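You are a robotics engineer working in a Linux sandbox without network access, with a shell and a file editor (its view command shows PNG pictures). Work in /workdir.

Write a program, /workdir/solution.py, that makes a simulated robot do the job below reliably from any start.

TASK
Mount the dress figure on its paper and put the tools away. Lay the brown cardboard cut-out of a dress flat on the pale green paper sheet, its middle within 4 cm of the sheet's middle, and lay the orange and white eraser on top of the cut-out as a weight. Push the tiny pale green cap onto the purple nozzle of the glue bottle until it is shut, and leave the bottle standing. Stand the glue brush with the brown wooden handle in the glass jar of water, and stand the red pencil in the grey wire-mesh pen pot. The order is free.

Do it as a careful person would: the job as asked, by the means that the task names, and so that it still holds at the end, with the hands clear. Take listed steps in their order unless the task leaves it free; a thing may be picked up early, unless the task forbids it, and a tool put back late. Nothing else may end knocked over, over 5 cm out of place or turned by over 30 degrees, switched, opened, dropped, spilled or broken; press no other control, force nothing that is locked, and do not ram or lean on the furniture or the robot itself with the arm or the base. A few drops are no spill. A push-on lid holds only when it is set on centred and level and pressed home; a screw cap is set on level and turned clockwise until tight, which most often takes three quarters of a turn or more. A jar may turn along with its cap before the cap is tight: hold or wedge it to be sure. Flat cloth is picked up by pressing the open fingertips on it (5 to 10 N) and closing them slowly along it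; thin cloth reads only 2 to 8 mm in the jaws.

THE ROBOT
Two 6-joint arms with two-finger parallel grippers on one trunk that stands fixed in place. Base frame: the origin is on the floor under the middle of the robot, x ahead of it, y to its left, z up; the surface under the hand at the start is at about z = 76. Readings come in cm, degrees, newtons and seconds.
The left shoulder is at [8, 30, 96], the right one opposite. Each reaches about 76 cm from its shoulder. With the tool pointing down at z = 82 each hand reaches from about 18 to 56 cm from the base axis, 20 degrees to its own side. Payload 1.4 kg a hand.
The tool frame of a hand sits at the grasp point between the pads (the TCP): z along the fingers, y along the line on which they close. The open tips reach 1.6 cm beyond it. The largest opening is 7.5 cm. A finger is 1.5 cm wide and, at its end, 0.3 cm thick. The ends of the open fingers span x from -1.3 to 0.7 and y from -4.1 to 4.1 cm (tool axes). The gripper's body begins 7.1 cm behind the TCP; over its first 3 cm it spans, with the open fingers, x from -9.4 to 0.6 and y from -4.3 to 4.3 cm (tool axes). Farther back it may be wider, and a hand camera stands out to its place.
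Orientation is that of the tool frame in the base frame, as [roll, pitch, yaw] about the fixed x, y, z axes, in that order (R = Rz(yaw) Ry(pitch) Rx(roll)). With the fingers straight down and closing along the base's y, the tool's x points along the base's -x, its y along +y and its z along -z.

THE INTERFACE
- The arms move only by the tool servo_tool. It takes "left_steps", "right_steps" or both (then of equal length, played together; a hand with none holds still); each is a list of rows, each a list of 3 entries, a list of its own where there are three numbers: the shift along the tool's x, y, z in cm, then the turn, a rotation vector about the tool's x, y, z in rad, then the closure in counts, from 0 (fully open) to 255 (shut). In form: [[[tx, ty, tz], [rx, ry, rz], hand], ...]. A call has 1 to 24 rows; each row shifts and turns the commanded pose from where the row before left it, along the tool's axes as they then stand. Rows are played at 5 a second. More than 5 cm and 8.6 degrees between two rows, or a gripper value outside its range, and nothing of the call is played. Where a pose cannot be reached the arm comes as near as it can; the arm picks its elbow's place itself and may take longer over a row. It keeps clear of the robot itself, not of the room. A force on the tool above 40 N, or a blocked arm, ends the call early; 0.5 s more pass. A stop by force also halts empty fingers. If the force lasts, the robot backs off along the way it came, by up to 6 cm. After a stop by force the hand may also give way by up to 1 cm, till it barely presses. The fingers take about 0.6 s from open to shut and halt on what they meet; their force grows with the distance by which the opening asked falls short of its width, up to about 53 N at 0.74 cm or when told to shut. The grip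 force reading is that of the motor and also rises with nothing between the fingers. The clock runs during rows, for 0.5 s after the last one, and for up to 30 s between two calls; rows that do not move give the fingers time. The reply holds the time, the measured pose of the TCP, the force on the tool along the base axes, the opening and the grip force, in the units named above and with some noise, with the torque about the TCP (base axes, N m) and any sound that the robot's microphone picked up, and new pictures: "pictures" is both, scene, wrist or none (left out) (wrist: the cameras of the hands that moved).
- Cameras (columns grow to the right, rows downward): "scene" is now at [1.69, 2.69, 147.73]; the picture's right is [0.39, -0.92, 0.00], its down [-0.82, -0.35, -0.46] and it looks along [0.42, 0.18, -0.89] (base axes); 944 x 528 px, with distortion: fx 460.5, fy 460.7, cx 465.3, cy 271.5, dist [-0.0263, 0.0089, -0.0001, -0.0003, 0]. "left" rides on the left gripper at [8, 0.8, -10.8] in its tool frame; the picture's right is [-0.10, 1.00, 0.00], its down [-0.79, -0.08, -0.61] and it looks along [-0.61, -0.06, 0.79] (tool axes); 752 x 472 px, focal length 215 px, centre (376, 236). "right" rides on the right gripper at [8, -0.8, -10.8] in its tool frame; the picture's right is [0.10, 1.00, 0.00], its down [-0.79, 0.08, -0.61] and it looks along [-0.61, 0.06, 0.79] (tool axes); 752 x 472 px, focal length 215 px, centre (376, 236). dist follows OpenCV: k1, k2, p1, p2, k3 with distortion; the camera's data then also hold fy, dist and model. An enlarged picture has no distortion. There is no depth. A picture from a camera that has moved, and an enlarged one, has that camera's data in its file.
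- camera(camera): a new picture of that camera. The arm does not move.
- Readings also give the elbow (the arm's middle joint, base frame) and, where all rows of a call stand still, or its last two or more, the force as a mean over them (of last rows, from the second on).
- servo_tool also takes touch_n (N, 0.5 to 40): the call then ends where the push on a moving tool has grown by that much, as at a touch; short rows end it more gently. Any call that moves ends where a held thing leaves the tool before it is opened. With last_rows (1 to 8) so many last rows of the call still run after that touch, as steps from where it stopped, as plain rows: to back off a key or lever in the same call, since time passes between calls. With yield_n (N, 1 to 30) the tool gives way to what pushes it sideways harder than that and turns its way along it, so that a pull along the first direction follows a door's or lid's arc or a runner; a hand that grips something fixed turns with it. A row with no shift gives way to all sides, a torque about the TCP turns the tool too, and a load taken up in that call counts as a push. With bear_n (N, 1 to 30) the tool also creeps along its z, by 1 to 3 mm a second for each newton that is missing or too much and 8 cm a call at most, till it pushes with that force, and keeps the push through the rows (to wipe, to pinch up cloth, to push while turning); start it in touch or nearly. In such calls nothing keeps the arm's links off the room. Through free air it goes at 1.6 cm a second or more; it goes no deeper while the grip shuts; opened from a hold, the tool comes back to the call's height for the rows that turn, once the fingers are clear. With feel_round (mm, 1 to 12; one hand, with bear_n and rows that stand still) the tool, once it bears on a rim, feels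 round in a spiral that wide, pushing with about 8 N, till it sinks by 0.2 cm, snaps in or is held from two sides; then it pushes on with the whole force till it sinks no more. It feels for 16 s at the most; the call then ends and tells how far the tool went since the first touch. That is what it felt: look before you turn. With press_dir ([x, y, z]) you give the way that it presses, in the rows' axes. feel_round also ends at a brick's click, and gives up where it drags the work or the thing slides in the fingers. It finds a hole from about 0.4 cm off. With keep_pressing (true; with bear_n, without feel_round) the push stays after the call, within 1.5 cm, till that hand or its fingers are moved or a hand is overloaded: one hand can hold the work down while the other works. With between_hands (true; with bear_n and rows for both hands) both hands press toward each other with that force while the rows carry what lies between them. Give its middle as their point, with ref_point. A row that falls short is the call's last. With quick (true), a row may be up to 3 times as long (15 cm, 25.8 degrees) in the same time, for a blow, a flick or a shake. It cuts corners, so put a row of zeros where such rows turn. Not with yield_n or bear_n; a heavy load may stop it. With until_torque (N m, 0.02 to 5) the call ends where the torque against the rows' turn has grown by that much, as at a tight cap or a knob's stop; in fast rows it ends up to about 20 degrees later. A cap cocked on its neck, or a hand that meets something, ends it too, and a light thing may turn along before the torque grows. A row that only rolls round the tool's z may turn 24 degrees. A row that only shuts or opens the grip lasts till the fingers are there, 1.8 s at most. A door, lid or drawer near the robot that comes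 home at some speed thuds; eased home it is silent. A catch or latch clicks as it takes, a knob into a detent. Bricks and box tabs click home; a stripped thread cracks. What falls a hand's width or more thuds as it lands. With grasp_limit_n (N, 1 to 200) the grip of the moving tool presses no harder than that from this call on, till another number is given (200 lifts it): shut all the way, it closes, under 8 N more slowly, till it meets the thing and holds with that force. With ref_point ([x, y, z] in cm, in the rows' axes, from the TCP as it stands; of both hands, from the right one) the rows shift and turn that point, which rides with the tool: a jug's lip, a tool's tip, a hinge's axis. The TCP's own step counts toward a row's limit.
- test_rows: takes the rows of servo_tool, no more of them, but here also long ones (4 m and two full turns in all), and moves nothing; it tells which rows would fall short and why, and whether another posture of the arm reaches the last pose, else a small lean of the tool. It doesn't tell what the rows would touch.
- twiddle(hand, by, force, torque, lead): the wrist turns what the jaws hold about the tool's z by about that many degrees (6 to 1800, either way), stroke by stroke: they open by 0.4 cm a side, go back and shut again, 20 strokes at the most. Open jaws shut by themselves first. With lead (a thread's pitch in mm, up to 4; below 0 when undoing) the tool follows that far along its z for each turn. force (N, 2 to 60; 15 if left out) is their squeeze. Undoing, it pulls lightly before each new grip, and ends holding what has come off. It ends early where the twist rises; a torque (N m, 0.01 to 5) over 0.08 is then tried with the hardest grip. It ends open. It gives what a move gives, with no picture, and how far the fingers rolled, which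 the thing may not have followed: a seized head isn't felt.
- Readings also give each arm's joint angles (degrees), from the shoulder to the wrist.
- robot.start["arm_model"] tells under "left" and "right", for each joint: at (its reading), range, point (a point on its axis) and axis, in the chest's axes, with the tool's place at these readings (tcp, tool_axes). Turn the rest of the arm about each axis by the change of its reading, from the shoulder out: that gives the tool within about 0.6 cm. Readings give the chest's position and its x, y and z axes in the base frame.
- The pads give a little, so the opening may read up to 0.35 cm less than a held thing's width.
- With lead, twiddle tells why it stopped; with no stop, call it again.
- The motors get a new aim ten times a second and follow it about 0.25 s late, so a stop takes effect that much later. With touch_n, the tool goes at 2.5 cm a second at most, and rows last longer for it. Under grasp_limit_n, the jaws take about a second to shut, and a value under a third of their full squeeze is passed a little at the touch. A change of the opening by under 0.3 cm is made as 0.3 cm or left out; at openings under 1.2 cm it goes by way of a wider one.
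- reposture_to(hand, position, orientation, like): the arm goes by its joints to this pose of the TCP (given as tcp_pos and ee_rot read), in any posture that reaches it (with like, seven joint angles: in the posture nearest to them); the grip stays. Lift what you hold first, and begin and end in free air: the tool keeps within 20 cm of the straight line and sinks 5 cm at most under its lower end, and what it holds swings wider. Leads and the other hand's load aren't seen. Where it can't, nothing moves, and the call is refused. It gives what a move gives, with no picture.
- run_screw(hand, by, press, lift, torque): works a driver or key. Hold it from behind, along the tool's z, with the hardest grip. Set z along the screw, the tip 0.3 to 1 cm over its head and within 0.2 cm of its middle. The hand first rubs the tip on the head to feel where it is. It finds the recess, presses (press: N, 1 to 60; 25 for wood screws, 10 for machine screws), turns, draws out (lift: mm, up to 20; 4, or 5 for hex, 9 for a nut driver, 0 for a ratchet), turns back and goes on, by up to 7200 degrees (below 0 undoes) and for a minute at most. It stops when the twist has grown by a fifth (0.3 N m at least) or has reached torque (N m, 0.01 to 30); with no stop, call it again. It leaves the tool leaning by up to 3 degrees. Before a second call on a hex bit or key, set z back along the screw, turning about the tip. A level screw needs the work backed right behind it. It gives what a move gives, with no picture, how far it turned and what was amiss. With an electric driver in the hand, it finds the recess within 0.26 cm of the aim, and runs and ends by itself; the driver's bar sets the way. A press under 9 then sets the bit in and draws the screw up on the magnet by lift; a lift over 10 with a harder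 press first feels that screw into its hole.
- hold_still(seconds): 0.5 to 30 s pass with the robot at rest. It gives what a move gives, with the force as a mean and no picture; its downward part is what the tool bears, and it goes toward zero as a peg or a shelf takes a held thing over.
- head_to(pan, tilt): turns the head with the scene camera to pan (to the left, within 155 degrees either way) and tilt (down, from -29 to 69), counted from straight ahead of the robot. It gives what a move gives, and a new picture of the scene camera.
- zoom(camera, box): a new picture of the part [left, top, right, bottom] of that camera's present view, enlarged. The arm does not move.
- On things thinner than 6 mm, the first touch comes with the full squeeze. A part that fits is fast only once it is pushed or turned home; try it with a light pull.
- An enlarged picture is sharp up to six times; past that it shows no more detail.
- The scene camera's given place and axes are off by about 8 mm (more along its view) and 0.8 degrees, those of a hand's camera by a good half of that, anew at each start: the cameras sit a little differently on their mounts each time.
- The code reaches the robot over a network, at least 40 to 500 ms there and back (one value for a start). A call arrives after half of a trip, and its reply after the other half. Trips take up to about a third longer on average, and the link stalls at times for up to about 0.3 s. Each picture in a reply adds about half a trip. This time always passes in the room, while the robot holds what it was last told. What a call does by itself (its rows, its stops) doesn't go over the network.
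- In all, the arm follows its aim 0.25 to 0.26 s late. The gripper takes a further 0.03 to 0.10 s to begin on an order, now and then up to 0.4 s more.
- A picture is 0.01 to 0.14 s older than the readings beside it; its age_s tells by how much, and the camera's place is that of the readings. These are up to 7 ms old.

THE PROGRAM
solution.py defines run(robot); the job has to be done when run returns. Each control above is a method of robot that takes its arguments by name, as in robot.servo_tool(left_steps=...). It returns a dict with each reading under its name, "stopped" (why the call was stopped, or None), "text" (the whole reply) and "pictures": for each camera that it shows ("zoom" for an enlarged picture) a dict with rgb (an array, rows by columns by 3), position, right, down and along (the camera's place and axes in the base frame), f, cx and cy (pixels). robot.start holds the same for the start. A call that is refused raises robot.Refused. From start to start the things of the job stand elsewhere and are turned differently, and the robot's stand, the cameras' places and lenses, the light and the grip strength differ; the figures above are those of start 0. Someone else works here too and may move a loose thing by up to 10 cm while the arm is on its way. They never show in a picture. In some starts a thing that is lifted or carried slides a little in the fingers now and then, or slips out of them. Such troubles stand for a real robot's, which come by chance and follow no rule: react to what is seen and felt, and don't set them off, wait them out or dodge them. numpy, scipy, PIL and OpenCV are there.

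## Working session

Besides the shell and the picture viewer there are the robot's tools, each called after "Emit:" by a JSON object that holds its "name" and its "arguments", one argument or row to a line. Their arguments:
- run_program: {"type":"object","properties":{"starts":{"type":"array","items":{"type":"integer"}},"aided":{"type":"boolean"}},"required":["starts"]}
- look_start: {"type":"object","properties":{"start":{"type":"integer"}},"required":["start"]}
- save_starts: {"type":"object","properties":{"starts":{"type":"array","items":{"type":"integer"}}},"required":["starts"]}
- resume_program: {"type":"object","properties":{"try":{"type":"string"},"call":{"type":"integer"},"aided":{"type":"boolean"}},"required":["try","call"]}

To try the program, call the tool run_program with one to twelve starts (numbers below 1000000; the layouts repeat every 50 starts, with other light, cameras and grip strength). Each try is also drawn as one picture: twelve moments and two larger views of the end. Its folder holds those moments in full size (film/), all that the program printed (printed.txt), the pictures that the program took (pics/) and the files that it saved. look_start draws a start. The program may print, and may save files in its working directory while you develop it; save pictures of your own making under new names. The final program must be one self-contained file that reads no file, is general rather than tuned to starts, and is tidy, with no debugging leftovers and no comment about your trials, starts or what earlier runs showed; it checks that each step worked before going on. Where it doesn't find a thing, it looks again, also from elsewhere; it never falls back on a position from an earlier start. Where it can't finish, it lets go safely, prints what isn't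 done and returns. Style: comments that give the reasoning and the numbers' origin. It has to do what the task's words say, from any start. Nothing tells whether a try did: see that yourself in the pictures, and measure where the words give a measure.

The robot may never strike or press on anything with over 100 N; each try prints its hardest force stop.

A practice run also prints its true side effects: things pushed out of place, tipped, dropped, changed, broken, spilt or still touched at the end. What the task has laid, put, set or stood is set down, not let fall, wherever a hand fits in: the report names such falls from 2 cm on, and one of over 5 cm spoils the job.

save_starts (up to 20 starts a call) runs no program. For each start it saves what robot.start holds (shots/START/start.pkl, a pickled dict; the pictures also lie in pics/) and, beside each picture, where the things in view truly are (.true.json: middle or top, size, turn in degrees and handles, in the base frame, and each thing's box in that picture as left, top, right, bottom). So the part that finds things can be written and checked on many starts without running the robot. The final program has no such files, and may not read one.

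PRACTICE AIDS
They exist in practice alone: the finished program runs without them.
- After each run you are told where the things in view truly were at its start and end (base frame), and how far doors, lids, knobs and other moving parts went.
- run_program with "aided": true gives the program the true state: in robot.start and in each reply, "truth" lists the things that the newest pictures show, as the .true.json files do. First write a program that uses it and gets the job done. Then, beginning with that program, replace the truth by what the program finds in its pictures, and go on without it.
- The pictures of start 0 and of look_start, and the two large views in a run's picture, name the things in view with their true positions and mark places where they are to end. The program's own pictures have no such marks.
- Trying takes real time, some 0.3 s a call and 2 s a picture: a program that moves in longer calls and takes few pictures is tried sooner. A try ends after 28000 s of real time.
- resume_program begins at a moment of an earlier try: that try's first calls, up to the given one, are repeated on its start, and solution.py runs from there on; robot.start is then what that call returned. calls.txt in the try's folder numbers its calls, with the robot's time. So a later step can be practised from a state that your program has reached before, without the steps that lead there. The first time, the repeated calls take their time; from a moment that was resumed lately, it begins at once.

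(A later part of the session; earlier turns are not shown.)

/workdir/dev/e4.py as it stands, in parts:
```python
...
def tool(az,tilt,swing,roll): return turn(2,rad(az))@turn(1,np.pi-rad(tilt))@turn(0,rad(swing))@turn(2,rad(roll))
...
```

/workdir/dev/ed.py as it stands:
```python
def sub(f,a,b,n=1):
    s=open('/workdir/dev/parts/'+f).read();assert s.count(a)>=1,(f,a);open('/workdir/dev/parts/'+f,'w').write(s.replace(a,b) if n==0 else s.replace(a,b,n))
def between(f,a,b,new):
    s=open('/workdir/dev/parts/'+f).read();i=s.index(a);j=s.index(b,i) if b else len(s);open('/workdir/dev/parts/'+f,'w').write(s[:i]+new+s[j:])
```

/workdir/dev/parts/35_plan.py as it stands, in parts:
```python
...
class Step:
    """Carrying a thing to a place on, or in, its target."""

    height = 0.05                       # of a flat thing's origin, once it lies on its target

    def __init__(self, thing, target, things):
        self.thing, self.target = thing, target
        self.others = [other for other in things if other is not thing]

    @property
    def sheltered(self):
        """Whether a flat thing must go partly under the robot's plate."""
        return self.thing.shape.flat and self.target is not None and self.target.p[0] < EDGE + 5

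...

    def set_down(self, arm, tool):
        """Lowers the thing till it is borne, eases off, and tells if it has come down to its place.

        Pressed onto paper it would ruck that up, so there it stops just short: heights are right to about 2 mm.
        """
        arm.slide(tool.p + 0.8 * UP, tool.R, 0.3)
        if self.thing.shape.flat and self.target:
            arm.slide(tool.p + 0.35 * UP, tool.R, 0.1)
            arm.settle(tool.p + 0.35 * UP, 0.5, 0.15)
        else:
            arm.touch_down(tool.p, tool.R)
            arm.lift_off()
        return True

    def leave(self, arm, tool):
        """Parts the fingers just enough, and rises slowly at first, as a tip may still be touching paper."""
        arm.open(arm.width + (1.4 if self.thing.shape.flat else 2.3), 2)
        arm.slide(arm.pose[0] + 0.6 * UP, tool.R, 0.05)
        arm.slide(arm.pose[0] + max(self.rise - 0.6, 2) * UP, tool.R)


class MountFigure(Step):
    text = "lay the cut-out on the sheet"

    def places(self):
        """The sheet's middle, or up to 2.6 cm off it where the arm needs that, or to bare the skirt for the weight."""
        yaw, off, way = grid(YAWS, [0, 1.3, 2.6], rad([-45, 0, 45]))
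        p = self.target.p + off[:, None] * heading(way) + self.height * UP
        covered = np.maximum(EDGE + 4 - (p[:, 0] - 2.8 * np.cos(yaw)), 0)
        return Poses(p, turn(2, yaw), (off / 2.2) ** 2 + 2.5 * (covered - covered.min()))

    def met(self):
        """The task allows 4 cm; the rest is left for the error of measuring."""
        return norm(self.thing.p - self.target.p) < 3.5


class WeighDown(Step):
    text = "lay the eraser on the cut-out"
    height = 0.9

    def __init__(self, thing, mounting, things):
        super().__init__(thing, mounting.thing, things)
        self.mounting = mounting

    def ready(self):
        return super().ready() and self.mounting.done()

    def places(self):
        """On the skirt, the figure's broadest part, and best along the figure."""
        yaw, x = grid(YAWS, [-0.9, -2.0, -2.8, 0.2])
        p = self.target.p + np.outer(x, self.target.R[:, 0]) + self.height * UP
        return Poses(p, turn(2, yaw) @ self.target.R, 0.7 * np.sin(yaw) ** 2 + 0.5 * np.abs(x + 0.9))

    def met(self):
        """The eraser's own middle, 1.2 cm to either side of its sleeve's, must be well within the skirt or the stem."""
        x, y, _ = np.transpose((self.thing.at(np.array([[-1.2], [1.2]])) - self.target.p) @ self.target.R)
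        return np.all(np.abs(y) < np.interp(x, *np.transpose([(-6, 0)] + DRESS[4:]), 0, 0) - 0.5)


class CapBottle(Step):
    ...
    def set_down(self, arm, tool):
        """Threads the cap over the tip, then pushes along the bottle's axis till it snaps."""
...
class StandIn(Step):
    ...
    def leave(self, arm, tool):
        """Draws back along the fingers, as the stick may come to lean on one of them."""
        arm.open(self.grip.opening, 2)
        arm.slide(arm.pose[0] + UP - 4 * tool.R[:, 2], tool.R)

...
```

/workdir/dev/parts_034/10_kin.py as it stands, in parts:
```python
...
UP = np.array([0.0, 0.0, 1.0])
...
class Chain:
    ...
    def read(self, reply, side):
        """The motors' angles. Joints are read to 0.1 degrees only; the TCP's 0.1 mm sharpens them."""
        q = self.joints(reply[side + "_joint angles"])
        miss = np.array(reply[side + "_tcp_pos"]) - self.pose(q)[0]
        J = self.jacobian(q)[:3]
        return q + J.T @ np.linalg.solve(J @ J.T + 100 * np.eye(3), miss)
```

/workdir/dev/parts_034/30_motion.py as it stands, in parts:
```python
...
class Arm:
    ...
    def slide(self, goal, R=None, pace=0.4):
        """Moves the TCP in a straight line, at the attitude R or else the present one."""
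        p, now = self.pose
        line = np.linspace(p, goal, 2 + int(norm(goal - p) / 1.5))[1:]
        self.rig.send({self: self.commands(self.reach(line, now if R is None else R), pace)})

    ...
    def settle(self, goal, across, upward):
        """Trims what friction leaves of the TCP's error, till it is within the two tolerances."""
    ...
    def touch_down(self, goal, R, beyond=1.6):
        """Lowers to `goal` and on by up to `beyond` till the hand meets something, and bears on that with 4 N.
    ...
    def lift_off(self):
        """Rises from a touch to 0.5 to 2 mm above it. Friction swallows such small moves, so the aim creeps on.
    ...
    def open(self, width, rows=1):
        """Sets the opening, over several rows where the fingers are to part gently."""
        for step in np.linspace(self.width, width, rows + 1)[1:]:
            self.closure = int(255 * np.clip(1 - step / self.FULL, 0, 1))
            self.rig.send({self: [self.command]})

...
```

```bash
cd /workdir; python3 - <<'E'
exec(open('dev/ed.py').read())
between('35_plan.py','''    def set_down(self, arm, tool):
        """Lowers the thing till it is borne''','''    def leave(self, arm, tool):
        """Parts the fingers''','''    def set_down(self, arm, tool):
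        """Lowers the thing till it is borne, and eases off; tells if it has come down to its place."""
        arm.slide(tool.p + 0.8 * UP, tool.R, 0.3)
        if self.spare:
            arm.slide(tool.p + self.spare * UP, tool.R, 0.1)
            arm.settle(tool.p + self.spare * UP, 0.5, 0.15)
        else:
            arm.touch_down(tool.p, tool.R)
            arm.lift_off()
        return True

''')
sub('35_plan.py','''    height = 0.05                       # of a flat thing's origin, once it lies on its target
''','''    height = 0.05                       # of a flat thing's origin, once it lies on its target
    spare = 0.0                         # where it must not be pressed down, the hand stops this much short
''')
sub('35_plan.py','''    text = "lay the cut-out on the sheet"
''','''    text = "lay the cut-out on the sheet"
    spare = 0.35                        # pressing would ruck the paper up; it bulges, and heights are off, by 2 mm
''')
sub('35_plan.py','''    height = 0.9

''','''    height, spare = 0.9, 0.12

''')
E
sh dev/build.sh; cat dev/parts/10_kin.py | head -120
```

```text
"""Mounts the dress figure on its paper and puts the tools away.

The arms' readings are off by several degrees, so the program first fits arms and cameras to each
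other. It then finds each thing by its coloured outline, and for each step chooses the arm and the
hold that suit both the grasp and the release. A thing that cannot be taken to its place in one go
is first raked nearer or set aside. The hand's camera measures a thing again just before the grasp,
the grip and the place are checked before the jaws open, and the head looks the table over after
each step; what it finds undone is done again.
"""

import contextlib
import copy
import itertools

import cv2
import numpy as np
from scipy import ndimage
from scipy.sparse.csgraph import dijkstra
from scipy.spatial.transform import Rotation

# Lengths are in cm, angles in radians unless a name or a comment says degrees.
TABLE = 76.0
EDGE, PLATE_LEVELS = 15.3, (80.0, 86.0)     # the plate that bears the arms juts over the table: its front and its faces
UP = np.array([0.0, 0.0, 1.0])
DOWN = np.diag([-1.0, 1.0, -1.0])       # the tool's axes with the fingers straight down
rad = np.radians


class Trouble(Exception):
    """A step did not work out; the job may look again and retry."""


# ---------------------------------------------------------------- geometry

def norm(v):
    return np.linalg.norm(v, axis=-1)


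def unit(v):
    return np.asarray(v) / np.maximum(norm(v), 1e-9)[..., None]


def wrap(angle):
    return (angle + np.pi) % (2 * np.pi) - np.pi


def turn(axis, angle):
    """Rotation matrices about x, y or z (axis 0, 1, 2), one for each angle."""
    angle = np.asarray(angle, float)
    i, j = (axis + 1) % 3, (axis + 2) % 3
    R = np.zeros(angle.shape + (3, 3))
    R[..., axis, axis] = 1
    R[..., i, i] = R[..., j, j] = np.cos(angle)
    R[..., j, i] = np.sin(angle)
    R[..., i, j] = -np.sin(angle)
    return R


def rot(vector):
    return Rotation.from_rotvec(vector).as_matrix()


def rotvec(R):
    return Rotation.from_matrix(R).as_rotvec()


def ramp(x, zero, one):
    return (np.clip(x, min(zero, one), max(zero, one)) - zero) / (one - zero)


def apply(R, v):
    """R @ v for stacks of matrices and of vectors."""
    return (R @ np.asarray(v, float)[..., None])[..., 0]


def inverse(R):
    return np.swapaxes(R, -1, -2)


def heading(yaw):
    return np.stack([np.cos(yaw), np.sin(yaw), np.zeros_like(yaw)], -1)


def grid(*axes):
    """All combinations of the values on the axes, as one flat array for each axis."""
    return [a.ravel() for a in np.meshgrid(*[np.asarray(a, float) for a in axes], indexing="ij")]


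def covered(rays, ways, radii):
    """Which unit rays from an eye meet any of the spheres; `ways` lead from the eye to their centres."""
    return np.any(rays @ inverse(ways) > np.sqrt(np.maximum(norm(ways) ** 2 - radii**2, 0))[..., None, :], -1)


class Poses:
    """One pose or a stack of them, with a cost for each."""

    def __init__(self, p, R, cost=0.0):
        self.p, self.R = np.asarray(p, float), np.asarray(R, float)
        self.cost = cost + np.zeros(self.p.shape[:-1])

    def __getitem__(self, k):
        return Poses(self.p[k], self.R[k], self.cost[k])


class Chain:
    """Closed-form kinematics of one arm, with the sizes of robot.start["arm_model"].

    The joints are counted alike for both arms: azimuth, shoulder, elbow, wrist pitch,
    wrist swing (0 is straight) and roll. Within the joints' ranges a pose has one solution.
    """

    USED = [0, 1, 3, 4, 5, 6]           # the readings hold a seventh joint that is fixed

    def __init__(self, start, side):
        model = start["arm_model"][side]
        mirror = 1.0 if side == "left" else -1.0
        self.sign = np.array([-mirror, 1, 1, 1, -mirror, -mirror])
        limits = self.joints(np.transpose(model["range"]))
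        self.low, self.high = limits.min(0), limits.max(0)
        at = self.joints(model["at"])
```

```bash
cd /workdir; sed -n 120,200p dev/parts/10_kin.py; cat dev/parts/20_calib.py
```

```text
        at = self.joints(model["at"])
        base, shoulder, elbow, wrist, swing, _ = (np.array(model["point"])[self.USED]
                                                  + start["chest position"])
        self.base = np.array([base[0], base[1], shoulder[2]])
        self.lead = norm(shoulder - self.base)
        self.upper, self.fore = norm(elbow - shoulder), norm(wrist - elbow)
        self.bend = np.arccos((wrist - elbow)[2] / self.fore) - at[1] - at[2]
        link = apply(turn(2, at[0]) @ turn(1, at[1:4].sum()), UP)
        self.link = (swing - wrist) @ link
        tcp = np.array(model["tcp"]) + start["chest position"]
        self.tool = np.array(model["tool_axes"]) @ (tcp - wrist - self.link * link) * [1, 0, 1]

    def joints(self, readings):
        return rad(np.asarray(readings, float)[..., self.USED] - [0, 0, 0, 0, 90, 0]) * self.sign

    def skeleton(self, q):
        """Shoulder, elbow, wrist and the hand's pivot; the axes of the wrist link and the tool."""
        q = np.asarray(q, float)
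        plane = turn(2, q[..., 0])
        shoulder = self.base + self.lead * plane[..., 0]
        elbow = shoulder + self.upper * (plane @ turn(1, q[..., 1]))[..., 2]
        wrist = elbow + self.fore * (plane @ turn(1, q[..., 1] + q[..., 2] + self.bend))[..., 2]
        link = plane @ turn(1, q[..., 1:4].sum(-1))
        pivot = wrist + self.link * link[..., 2]
        return shoulder, elbow, wrist, pivot, link, link @ turn(0, q[..., 4]) @ turn(2, q[..., 5])

    def pose(self, q):
        *_, pivot, _, R = self.skeleton(q)
        return pivot + R @ self.tool, R

    def solve(self, p, R):
        """The joints for a pose; out of reach, the elbow's angle is NaN."""
        pivot = p - R @ self.tool - self.base
        azimuth = np.arctan2(pivot[..., 1], pivot[..., 0])
        M = turn(2, -azimuth) @ R
        swing = np.arcsin(np.clip(-M[..., 1, 2], -1, 1))
        pitch = np.arctan2(M[..., 0, 2], M[..., 2, 2]) % (2 * np.pi)
        roll = np.arctan2(M[..., 1, 0], M[..., 1, 1])
        out = norm(pivot[..., :2]) - self.lead - self.link * np.sin(pitch)
        up = pivot[..., 2] - self.link * np.cos(pitch)
        cosine = (out**2 + up**2 - self.upper**2 - self.fore**2) / (2 * self.upper * self.fore)
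        fold = np.arccos(np.where(np.abs(cosine) <= 1, cosine, np.nan))
        shoulder = np.arctan2(out, up) - np.arctan2(self.fore * np.sin(fold),
                                                    self.upper + self.fore * np.cos(fold))
        elbow = fold - self.bend
        return np.stack([azimuth, shoulder, elbow, pitch - shoulder - elbow, swing, roll], -1)

    def jacobian(self, q):
        """Shift and turn of the tool (6 rows) for each joint (6 columns)."""
        p, R = self.pose(q)
        ps, Rs = self.pose(q + 1e-4 * np.eye(6))
        return np.hstack([ps - p, rotvec(Rs @ R.T)]).T / 1e-4

    def read(self, reply, side):
        """The motors' angles. Joints are read to 0.1 degrees only; the TCP's 0.1 mm sharpens them."""
        q = self.joints(reply[side + "_joint angles"])
        miss = np.array(reply[side + "_tcp_pos"]) - self.pose(q)[0]
        J = self.jacobian(q)[:3]
        return q + J.T @ np.linalg.solve(J @ J.T + 100 * np.eye(3), miss)


# ---------------------------------------------------------------- pictures and calibration

def log_colours(rgb):
    """Three log levels for each pixel: lightness, green against red and blue, and red against blue."""
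    red, green, blue = np.moveaxis(np.log(blur(rgb.astype(np.float32), 0.7) + 8), -1, 0)
    return np.stack([(red + green + blue) / 3, green - (red + blue) / 2, red - blue], -1)


def table_white(rgb, levels):
    """The white table's levels: it is the least green of what is bright, as the sheet is nearly as bright."""
    peak = rgb[::5, ::5].max(-1)
    bright = levels[::5, ::5][peak <= max(249, peak.min())]
    bright = bright[bright[:, 0] >= np.percentile(bright[:, 0], 65)]
    return np.median(bright[bright[:, 1] <= np.median(bright[:, 1])], 0)


# How much a pixel is of a colour, from its levels less the table's. Shadows change the lightness only.
COLOURS = {
    # Where a black hand may hide the sheet there is no telling, or its rim would pass for the sheet's.
    "sheet": lambda light, green, warm: np.where(
        light > -1.05, ramp(green, 0.01, 0.13) * ramp(np.abs(warm + 0.13), 0.33, 0.18), np.nan),
    "mint": lambda light, green, warm: ramp(green, 0.005, 0.09) * ramp(warm, 0.3, 0.15) * ramp(light, -1.6, -1.2),
    "label": lambda light, green, warm: ramp(green, 0.04, 0.15) * ramp(light, -0.5, -0.9) * ramp(warm, 0.2, 0.05),
    # The blurred rim of a yellow thing is brown too, so nothing both warm and green may be near.
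    "brown": lambda light, green, warm: (
        ramp(warm, 0.08, 0.45) * ramp(warm, 1.1, 0.8) * ramp(np.abs(green - 0.04), 0.2, 0.1)
        * ramp(cv2.dilate(np.minimum(green, warm / 3), np.ones((7, 7))), 0.2, 0.14)),
    # Glare pales orange to salmon, which is as warm as cardboard but less green.
    "orange": lambda light, green, warm: ramp(green, -0.22, -0.1) * np.maximum(
        ramp(warm, 0.45, 1.2), ramp(warm, 0.1, 0.4) * ramp(green, 0.0, -0.04)),
    "red": lambda light, green, warm: ramp(green, -0.03, -0.28) * ramp(warm, 0.1, 0.4),
    "purple": lambda light, green, warm: ramp(green, -0.02, -0.17) * ramp(warm, 0.3, 0.1) * ramp(light, -0.3, -0.8),
    "grey": lambda light, green, warm: (ramp(light, 0.3, -1.1) * ramp(light, -2.0, -1.5)
                                        * ramp(np.hypot(2 * green, warm), 0.4, 0.22)),
    "bare": lambda light, green, warm: ((np.hypot(2 * green, warm) < 0.17) & (light > -0.8)
                                        & (blur(np.abs(light - blur(light, 3.0)), 1.5) < 0.04)),
}


class View:
    """A picture without distortion. `place` gives the camera's pose as now calibrated."""

    def __init__(self, picture, place, arm=None, white=None):
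        self.rgb, self.place, self.arm = picture["rgb"], place, arm
        if arm:
            self.motors, self.sag = arm.motors, np.zeros(6)
        self.f = np.array([picture["f"], picture.get("fy", picture["f"])], float)
        self.c = np.array([picture["cx"], picture["cy"]], float)
        self.size = np.array(self.rgb.shape[1::-1])
        if np.any(picture.get("dist", 0)):
            K = np.array([[self.f[0], 0, self.c[0]], [0, self.f[1], self.c[1]], [0, 0, 1]])
            self.rgb = cv2.undistort(self.rgb, K, np.array(picture["dist"], float))
        self.levels, self.maps = log_colours(self.rgb), {}
        self.white = table_white(self.rgb, self.levels) if white is None else white
        self.update()

    def update(self):
        self.p, self.R = self.place(self)

    def image(self, local):
        """The pixels of points given in the camera's axes."""
        return local[..., :2] / np.maximum(local[..., 2:], 1e-3) * self.f + self.c

    def project(self, points):
        return self.image((np.asarray(points) - self.p) @ self.R)

    def local_rays(self, pixels):
        xy = (np.asarray(pixels, float) - self.c) / self.f
        return np.concatenate([xy, np.ones_like(xy[..., :1])], -1)

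    def hit(self, pixels, z):
        """Where the pixels' rays meet the height z."""
        rays = self.local_rays(pixels) @ self.R.T
        return self.p + rays * ((z - self.p[2]) / np.minimum(rays[..., 2], -1e-3))[..., None]

    def holds(self, pixels, margin=0):
        return np.all((pixels >= margin) & (pixels <= self.size - 1 - margin), -1)

    def pixels(self):
        return np.stack(np.meshgrid(np.arange(self.size[0]), np.arange(self.size[1])), -1)

    def colour(self, name):
        """A map of how much each pixel is of one of the COLOURS. Three are kept: no thing has more."""
        if name not in self.maps:
            self.maps = dict(list(self.maps.items())[-2:])
            self.maps[name] = COLOURS[name](*np.moveaxis(self.levels - self.white, -1, 0)).astype(np.float32)
            if name == "sheet":         # nor behind the robot's plate, which may shine as brightly as the table
                behind = [self.hit(self.pixels(), z)[..., 0] < EDGE + 0.5 for z in PLATE_LEVELS]
                self.maps[name][np.any(behind, 0)] = np.nan
        return self.maps[name]

    def veiled(self, centres, radii):
        """A copy that is blank wherever one of the spheres would be seen."""
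        blank = covered(unit(self.local_rays(self.pixels()[2::4, 2::4]) @ self.R.T), centres - self.p, radii)
        other = copy.copy(self)
        other.levels, other.maps = self.levels.copy(), {}
        other.levels[cv2.resize(np.uint8(blank), self.size.tolist()) > 0] = np.nan
        return other


def camera_pose(picture):
    u, _, vt = np.linalg.svd(np.column_stack([picture[k] for k in ("right", "down", "along")]))
    return np.array(picture["position"], float), u @ vt


def sample(image, pixels, border=0.0):
    """Bilinear samples of an image at an array of pixels of any shape."""
    flat = np.clip(pixels, -9999, 9999).reshape(-1, 2).astype(np.float32)
    padded = np.resize(flat, (-(-len(flat) // 1024), 1024, 2))      # remap limits a side's length
    out = cv2.remap(image, padded, None, cv2.INTER_LINEAR, borderValue=(border,) * 4)
    return out.reshape((-1,) + image.shape[2:])[:len(flat)].reshape(pixels.shape[:-1] + image.shape[2:])


def blur(image, sigma):
    return cv2.GaussianBlur(image, (0, 0), sigma)


def texture(rgb):
    """Band-passed log colour, which the cameras' gains and casts drop out of."""
    level = np.log(rgb.astype(np.float32) + 25)
    return blur(level, 1.0) - blur(level, 4.0)


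def fingertip(view, due):
    """The pixel of a fingertip due near `due`: the top of the dark wedge that rises from below."""
    offsets = np.stack(np.meshgrid(np.arange(-16, 16, 0.25), np.arange(-14, 24, 0.25)), -1)
    level = sample(view.rgb.mean(-1, dtype=np.float32), due + offsets)
    dark, light = np.percentile(level[-20:], 15), np.median(level[:30])
    labels, _ = ndimage.label(level < (dark + light) / 2)
    rows, columns = np.nonzero(labels == np.bincount(labels[-1], minlength=2)[1:].argmax() + 1)
    if light < 2 * dark or len(rows) == 0 or rows.min() == 0:
        return None
    top = rows < rows.min() + 6
    return due + offsets[rows.min(), 0] + [0.25 * columns[top].mean(), 0]


class Calibration:
    """Finds where the hands and cameras truly are.

    The hands lie several degrees from their readings: each joint has an offset and each arm's
    base a shift. Corners seen by the scene camera are found again in the hands' pictures, and one
    bundle adjustment fits these errors, the cameras' mounts and the corners' heights to them.
    The fingertips, which a hand's camera always sees, tie its mount to the hand.
    """

    # x holds the scene camera's shift and turn, then for each arm six joint offsets, the base's shift
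    # and the camera's shift and turn. Their spreads follow the errors that the interface states.
    SPREAD = np.r_[[0.7, 0.7, 1.2], rad([0.5] * 3),
                   np.tile(np.r_[rad([0.8, 0.6, 1, 2.5, 2.5, 2.5]), 0.7, 0.4, 0.4, [0.6] * 3, rad([0.3] * 3)], 2)]
    SAG = rad(0.17)                     # backlash and bending: each picture's own error in each joint
    PATCH = 11                          # half the side of a matched patch, in pixels
    TIPS = np.array([[0.57, -3.93, 1.6], [0.57, 3.93, 1.6]])    # the open fingers' ends, tool axes

    def __init__(self, arms):
        self.arms, self.x = arms, np.zeros(len(self.SPREAD))
        self.sightings, self.tips = [], []

    def first(self, arm):
        return 6 + 15 * self.arms.index(arm)

    def share(self, arm, x=None):
        return (self.x if x is None else x)[self.first(arm):][:15]

    def scene_pose(self, given, x=None):
        x = self.x if x is None else x
        return given[0] + given[1] @ x[:3], given[1] @ rot(x[3:6])

    def mount(self, arm, x=None):
        share = self.share(arm, x)
        return arm.mount[0] + share[9:12], arm.mount[1] @ rot(share[12:])

    def hand_camera_pose(self, arm, motors, x=None):
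        share = self.share(arm, x)
        p, R = arm.nominal.pose(motors + share[:6])
        shift, axes = self.mount(arm, x)
        return p + share[6:9] + R @ shift, R @ axes

    def set_reference(self, view, given):
        """Picks the landmarks: strong corners in the part of the table that the arms reach."""
        self.reference, self.given = view, given
        tex = texture(view.rgb)
        strength = sum(cv2.cornerMinEigenVal(tex[..., k], 5) for k in range(3))
        ground = view.hit(view.pixels(), TABLE)
        strength *= (ground[..., 0] > 20) & (norm(ground[..., :2]) < 105) & view.holds(view.pixels(), 12)
        peaks = np.argwhere((strength == cv2.dilate(strength, np.ones((9, 9)))) & (strength > 2e-4))
        self.corners = peaks[np.argsort(-strength[tuple(peaks.T)])][:300, ::-1].astype(float)
        self.heights = np.full(len(self.corners), 0.1)

    def landmarks(self, x, heights):
        p, R = self.scene_pose(self.given, x)
        rays = self.reference.local_rays(self.corners) @ R.T
        return p + rays * ((TABLE + heights - p[2]) / rays[:, 2])[:, None]

    def match(self, view, reach):
        """Finds the landmarks in a hand's picture, within `reach` pixels of where they are due."""
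        expected = texture(sample(self.reference.rgb, self.reference.project(view.hit(view.pixels(), TABLE))))
        seen, r = texture(view.rgb), self.PATCH
        flat = self.reference.hit(self.corners, TABLE)
        sources, due = view.project(flat), view.project(self.landmarks(self.x, self.heights))
        # Past 3.5 camera heights the table is seen too flatly; the gripper fills the lower middle.
        usable = (view.holds(sources, r + 1) & view.holds(due, r + 2)
                  & (norm(flat - view.p) < 3.5 * (view.p[2] - TABLE))
                  & ~((due[:, 1] > view.c[1] - 20) & (np.abs(due[:, 0] - view.c[0]) < 180)))
        ids, pixels = [], []
        for i in np.flatnonzero(usable):
            u, v = np.rint(sources[i]).astype(int)
            left, top = np.maximum(np.rint(due[i]).astype(int) - r - reach, 0)
            window = seen[top:top + 2 * (r + reach) + 1, left:left + 2 * (r + reach) + 1]
            fit = cv2.matchTemplate(window, expected[v - r:v + r + 1, u - r:u + r + 1], cv2.TM_CCOEFF_NORMED)
            _, best, _, (a, b) = cv2.minMaxLoc(fit)
            if best > 0.65 and 0 < a < fit.shape[1] - 1 and 0 < b < fit.shape[0] - 1:
                before, after = fit[[b, b - 1], [a - 1, a]], fit[[b, b + 1], [a + 1, a]]
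                fraction = 0.5 * (before - after) / (before + after - 2 * best - 1e-9)
                ids.append(i)
                pixels.append(fraction + [left + a + r, top + b + r] + sources[i] - [u, v])
        return np.array(ids, int), np.reshape(pixels, (-1, 2))

    def agreeing(self, view, ids, pixels):
        """Keeps the matches that one turn of the camera, of under 12 degrees, explains."""
        due = unit(self.landmarks(self.x, self.heights)[ids] - view.p)
        seen = unit(view.local_rays(pixels) @ view.R.T)
        best = np.zeros(len(ids), bool)
        for pair in np.random.default_rng(0).integers(max(len(ids), 1), size=(150 * (len(ids) > 5), 2)):
            if due[pair[0]] @ due[pair[1]] < 0.99:
                guess = Rotation.align_vectors(due[pair], seen[pair])[0]
                close = norm(guess.apply(seen) - due) < 0.03
                if guess.magnitude() < rad(12) and close.sum() > best.sum():
                    best = close
        return ids[best], pixels[best]

    def find_tips(self, views):
        """Notes each fingertip's pixel, as the median over pictures with different backgrounds."""
        self.tips = []
        for arm, tip in itertools.product(self.arms, self.TIPS):
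            own = [view for view in views if view.arm is arm]
            due = own[0].image((tip - arm.mount[0]) @ arm.mount[1])
            found = [pixel for pixel in (fingertip(view, due) for view in own) if pixel is not None]
            if found:
                self.tips.append((own[0], tip, np.median(found, 0)))

    def fit(self, views):
        """A wide search for the landmarks, then two narrow ones as the estimate settles.

        Returns how many sightings bear out the fit of the less certain arm.
        """
        self.find_tips(views)
        for reach, slack in ((40, 6.0), (10, 2.0), (4, 0.8)):
            self.sightings = []
            for view in views:
                found = self.match(view, reach)
                self.sightings.append((view, *(self.agreeing(view, *found) if reach > 10 else found)))
            self.adjust(slack)
        for arm in self.arms:
            arm.offset, arm.chain.base = self.share(arm)[:6], arm.nominal.base + self.share(arm)[6:9]
        support, self.sightings, self.tips = min(map(self.support, self.arms)), [], []
        return support

    def misses(self, x, heights):
        """Pixel errors of all sightings of landmarks, then of the fingertips."""
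        landmarks, out = self.landmarks(x, heights), []
        for view, ids, pixels in self.sightings:
            p, R = self.hand_camera_pose(view.arm, view.motors + view.sag, x)
            out.append(view.image((landmarks[ids] - p) @ R) - pixels)
        for view, tip, pixel in self.tips:
            shift, axes = self.mount(view.arm, x)
            out.append(view.image((tip - shift) @ axes) - pixel)
        return np.vstack(out)

    def adjust(self, slack, rounds=7):
        """Gauss-Newton with Cauchy weights, so that moved, tall or mismatched corners drop out."""
        views, ids, _ = zip(*self.sightings)
        ends = np.cumsum([0] + [len(own) for own in ids])
        n, m = len(self.x), len(self.heights)
        for _ in range(rounds):
            miss = self.misses(self.x, self.heights)
            J = np.zeros((len(miss), 2, n + m + 6 * len(views)))
            for k, step in enumerate(np.diag(self.SPREAD * 1e-3)):
                J[..., k] = (self.misses(self.x + step, self.heights) - miss) / step[k]
            rise = (self.misses(self.x, self.heights + 1e-3) - miss) / 1e-3
            J[np.arange(ends[-1]), :, n + np.concatenate(ids)] = rise[:ends[-1]]
            for k, view in enumerate(views):
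                own = J[ends[k]:ends[k + 1]]
                own[..., n + m + 6 * k:][..., :6] = own[..., self.first(view.arm):][..., :6]
            weight = 1 / (slack**2 + norm(miss) ** 2)
            weight[ends[-1]:] = 6.0
            # Most corners lie on the table or on thin things; a few stand well above it.
            over = self.heights - 0.1
            prior = np.r_[self.SPREAD**-2, 1 / (0.3**2 + 2 * over**2), np.full(6 * len(views), self.SAG**-2)]
            values = np.concatenate([self.x, over] + [view.sag for view in views])
            J, weight = J.reshape(-1, J.shape[2]), np.repeat(weight, 2)
            step = np.linalg.solve(J.T @ (J * weight[:, None]) + np.diag(prior),
                                   J.T @ (weight * miss.ravel()) + prior * values)
            self.x, self.heights = self.x - step[:n], self.heights - step[n:n + m]
            for view, change in zip(views, step[n + m:].reshape(-1, 6)):
                view.sag = view.sag - change
        for view in (self.reference, *views):
            view.update()

    def support(self, arm):
        """How many sightings by this hand's camera the fit meets within 1.5 pixels."""
        landmarks = self.landmarks(self.x, self.heights)
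        return sum(int(np.sum(norm(view.project(landmarks[ids]) - pixels) < 1.5))
                   for view, ids, pixels in self.sightings if view.arm is arm)
```

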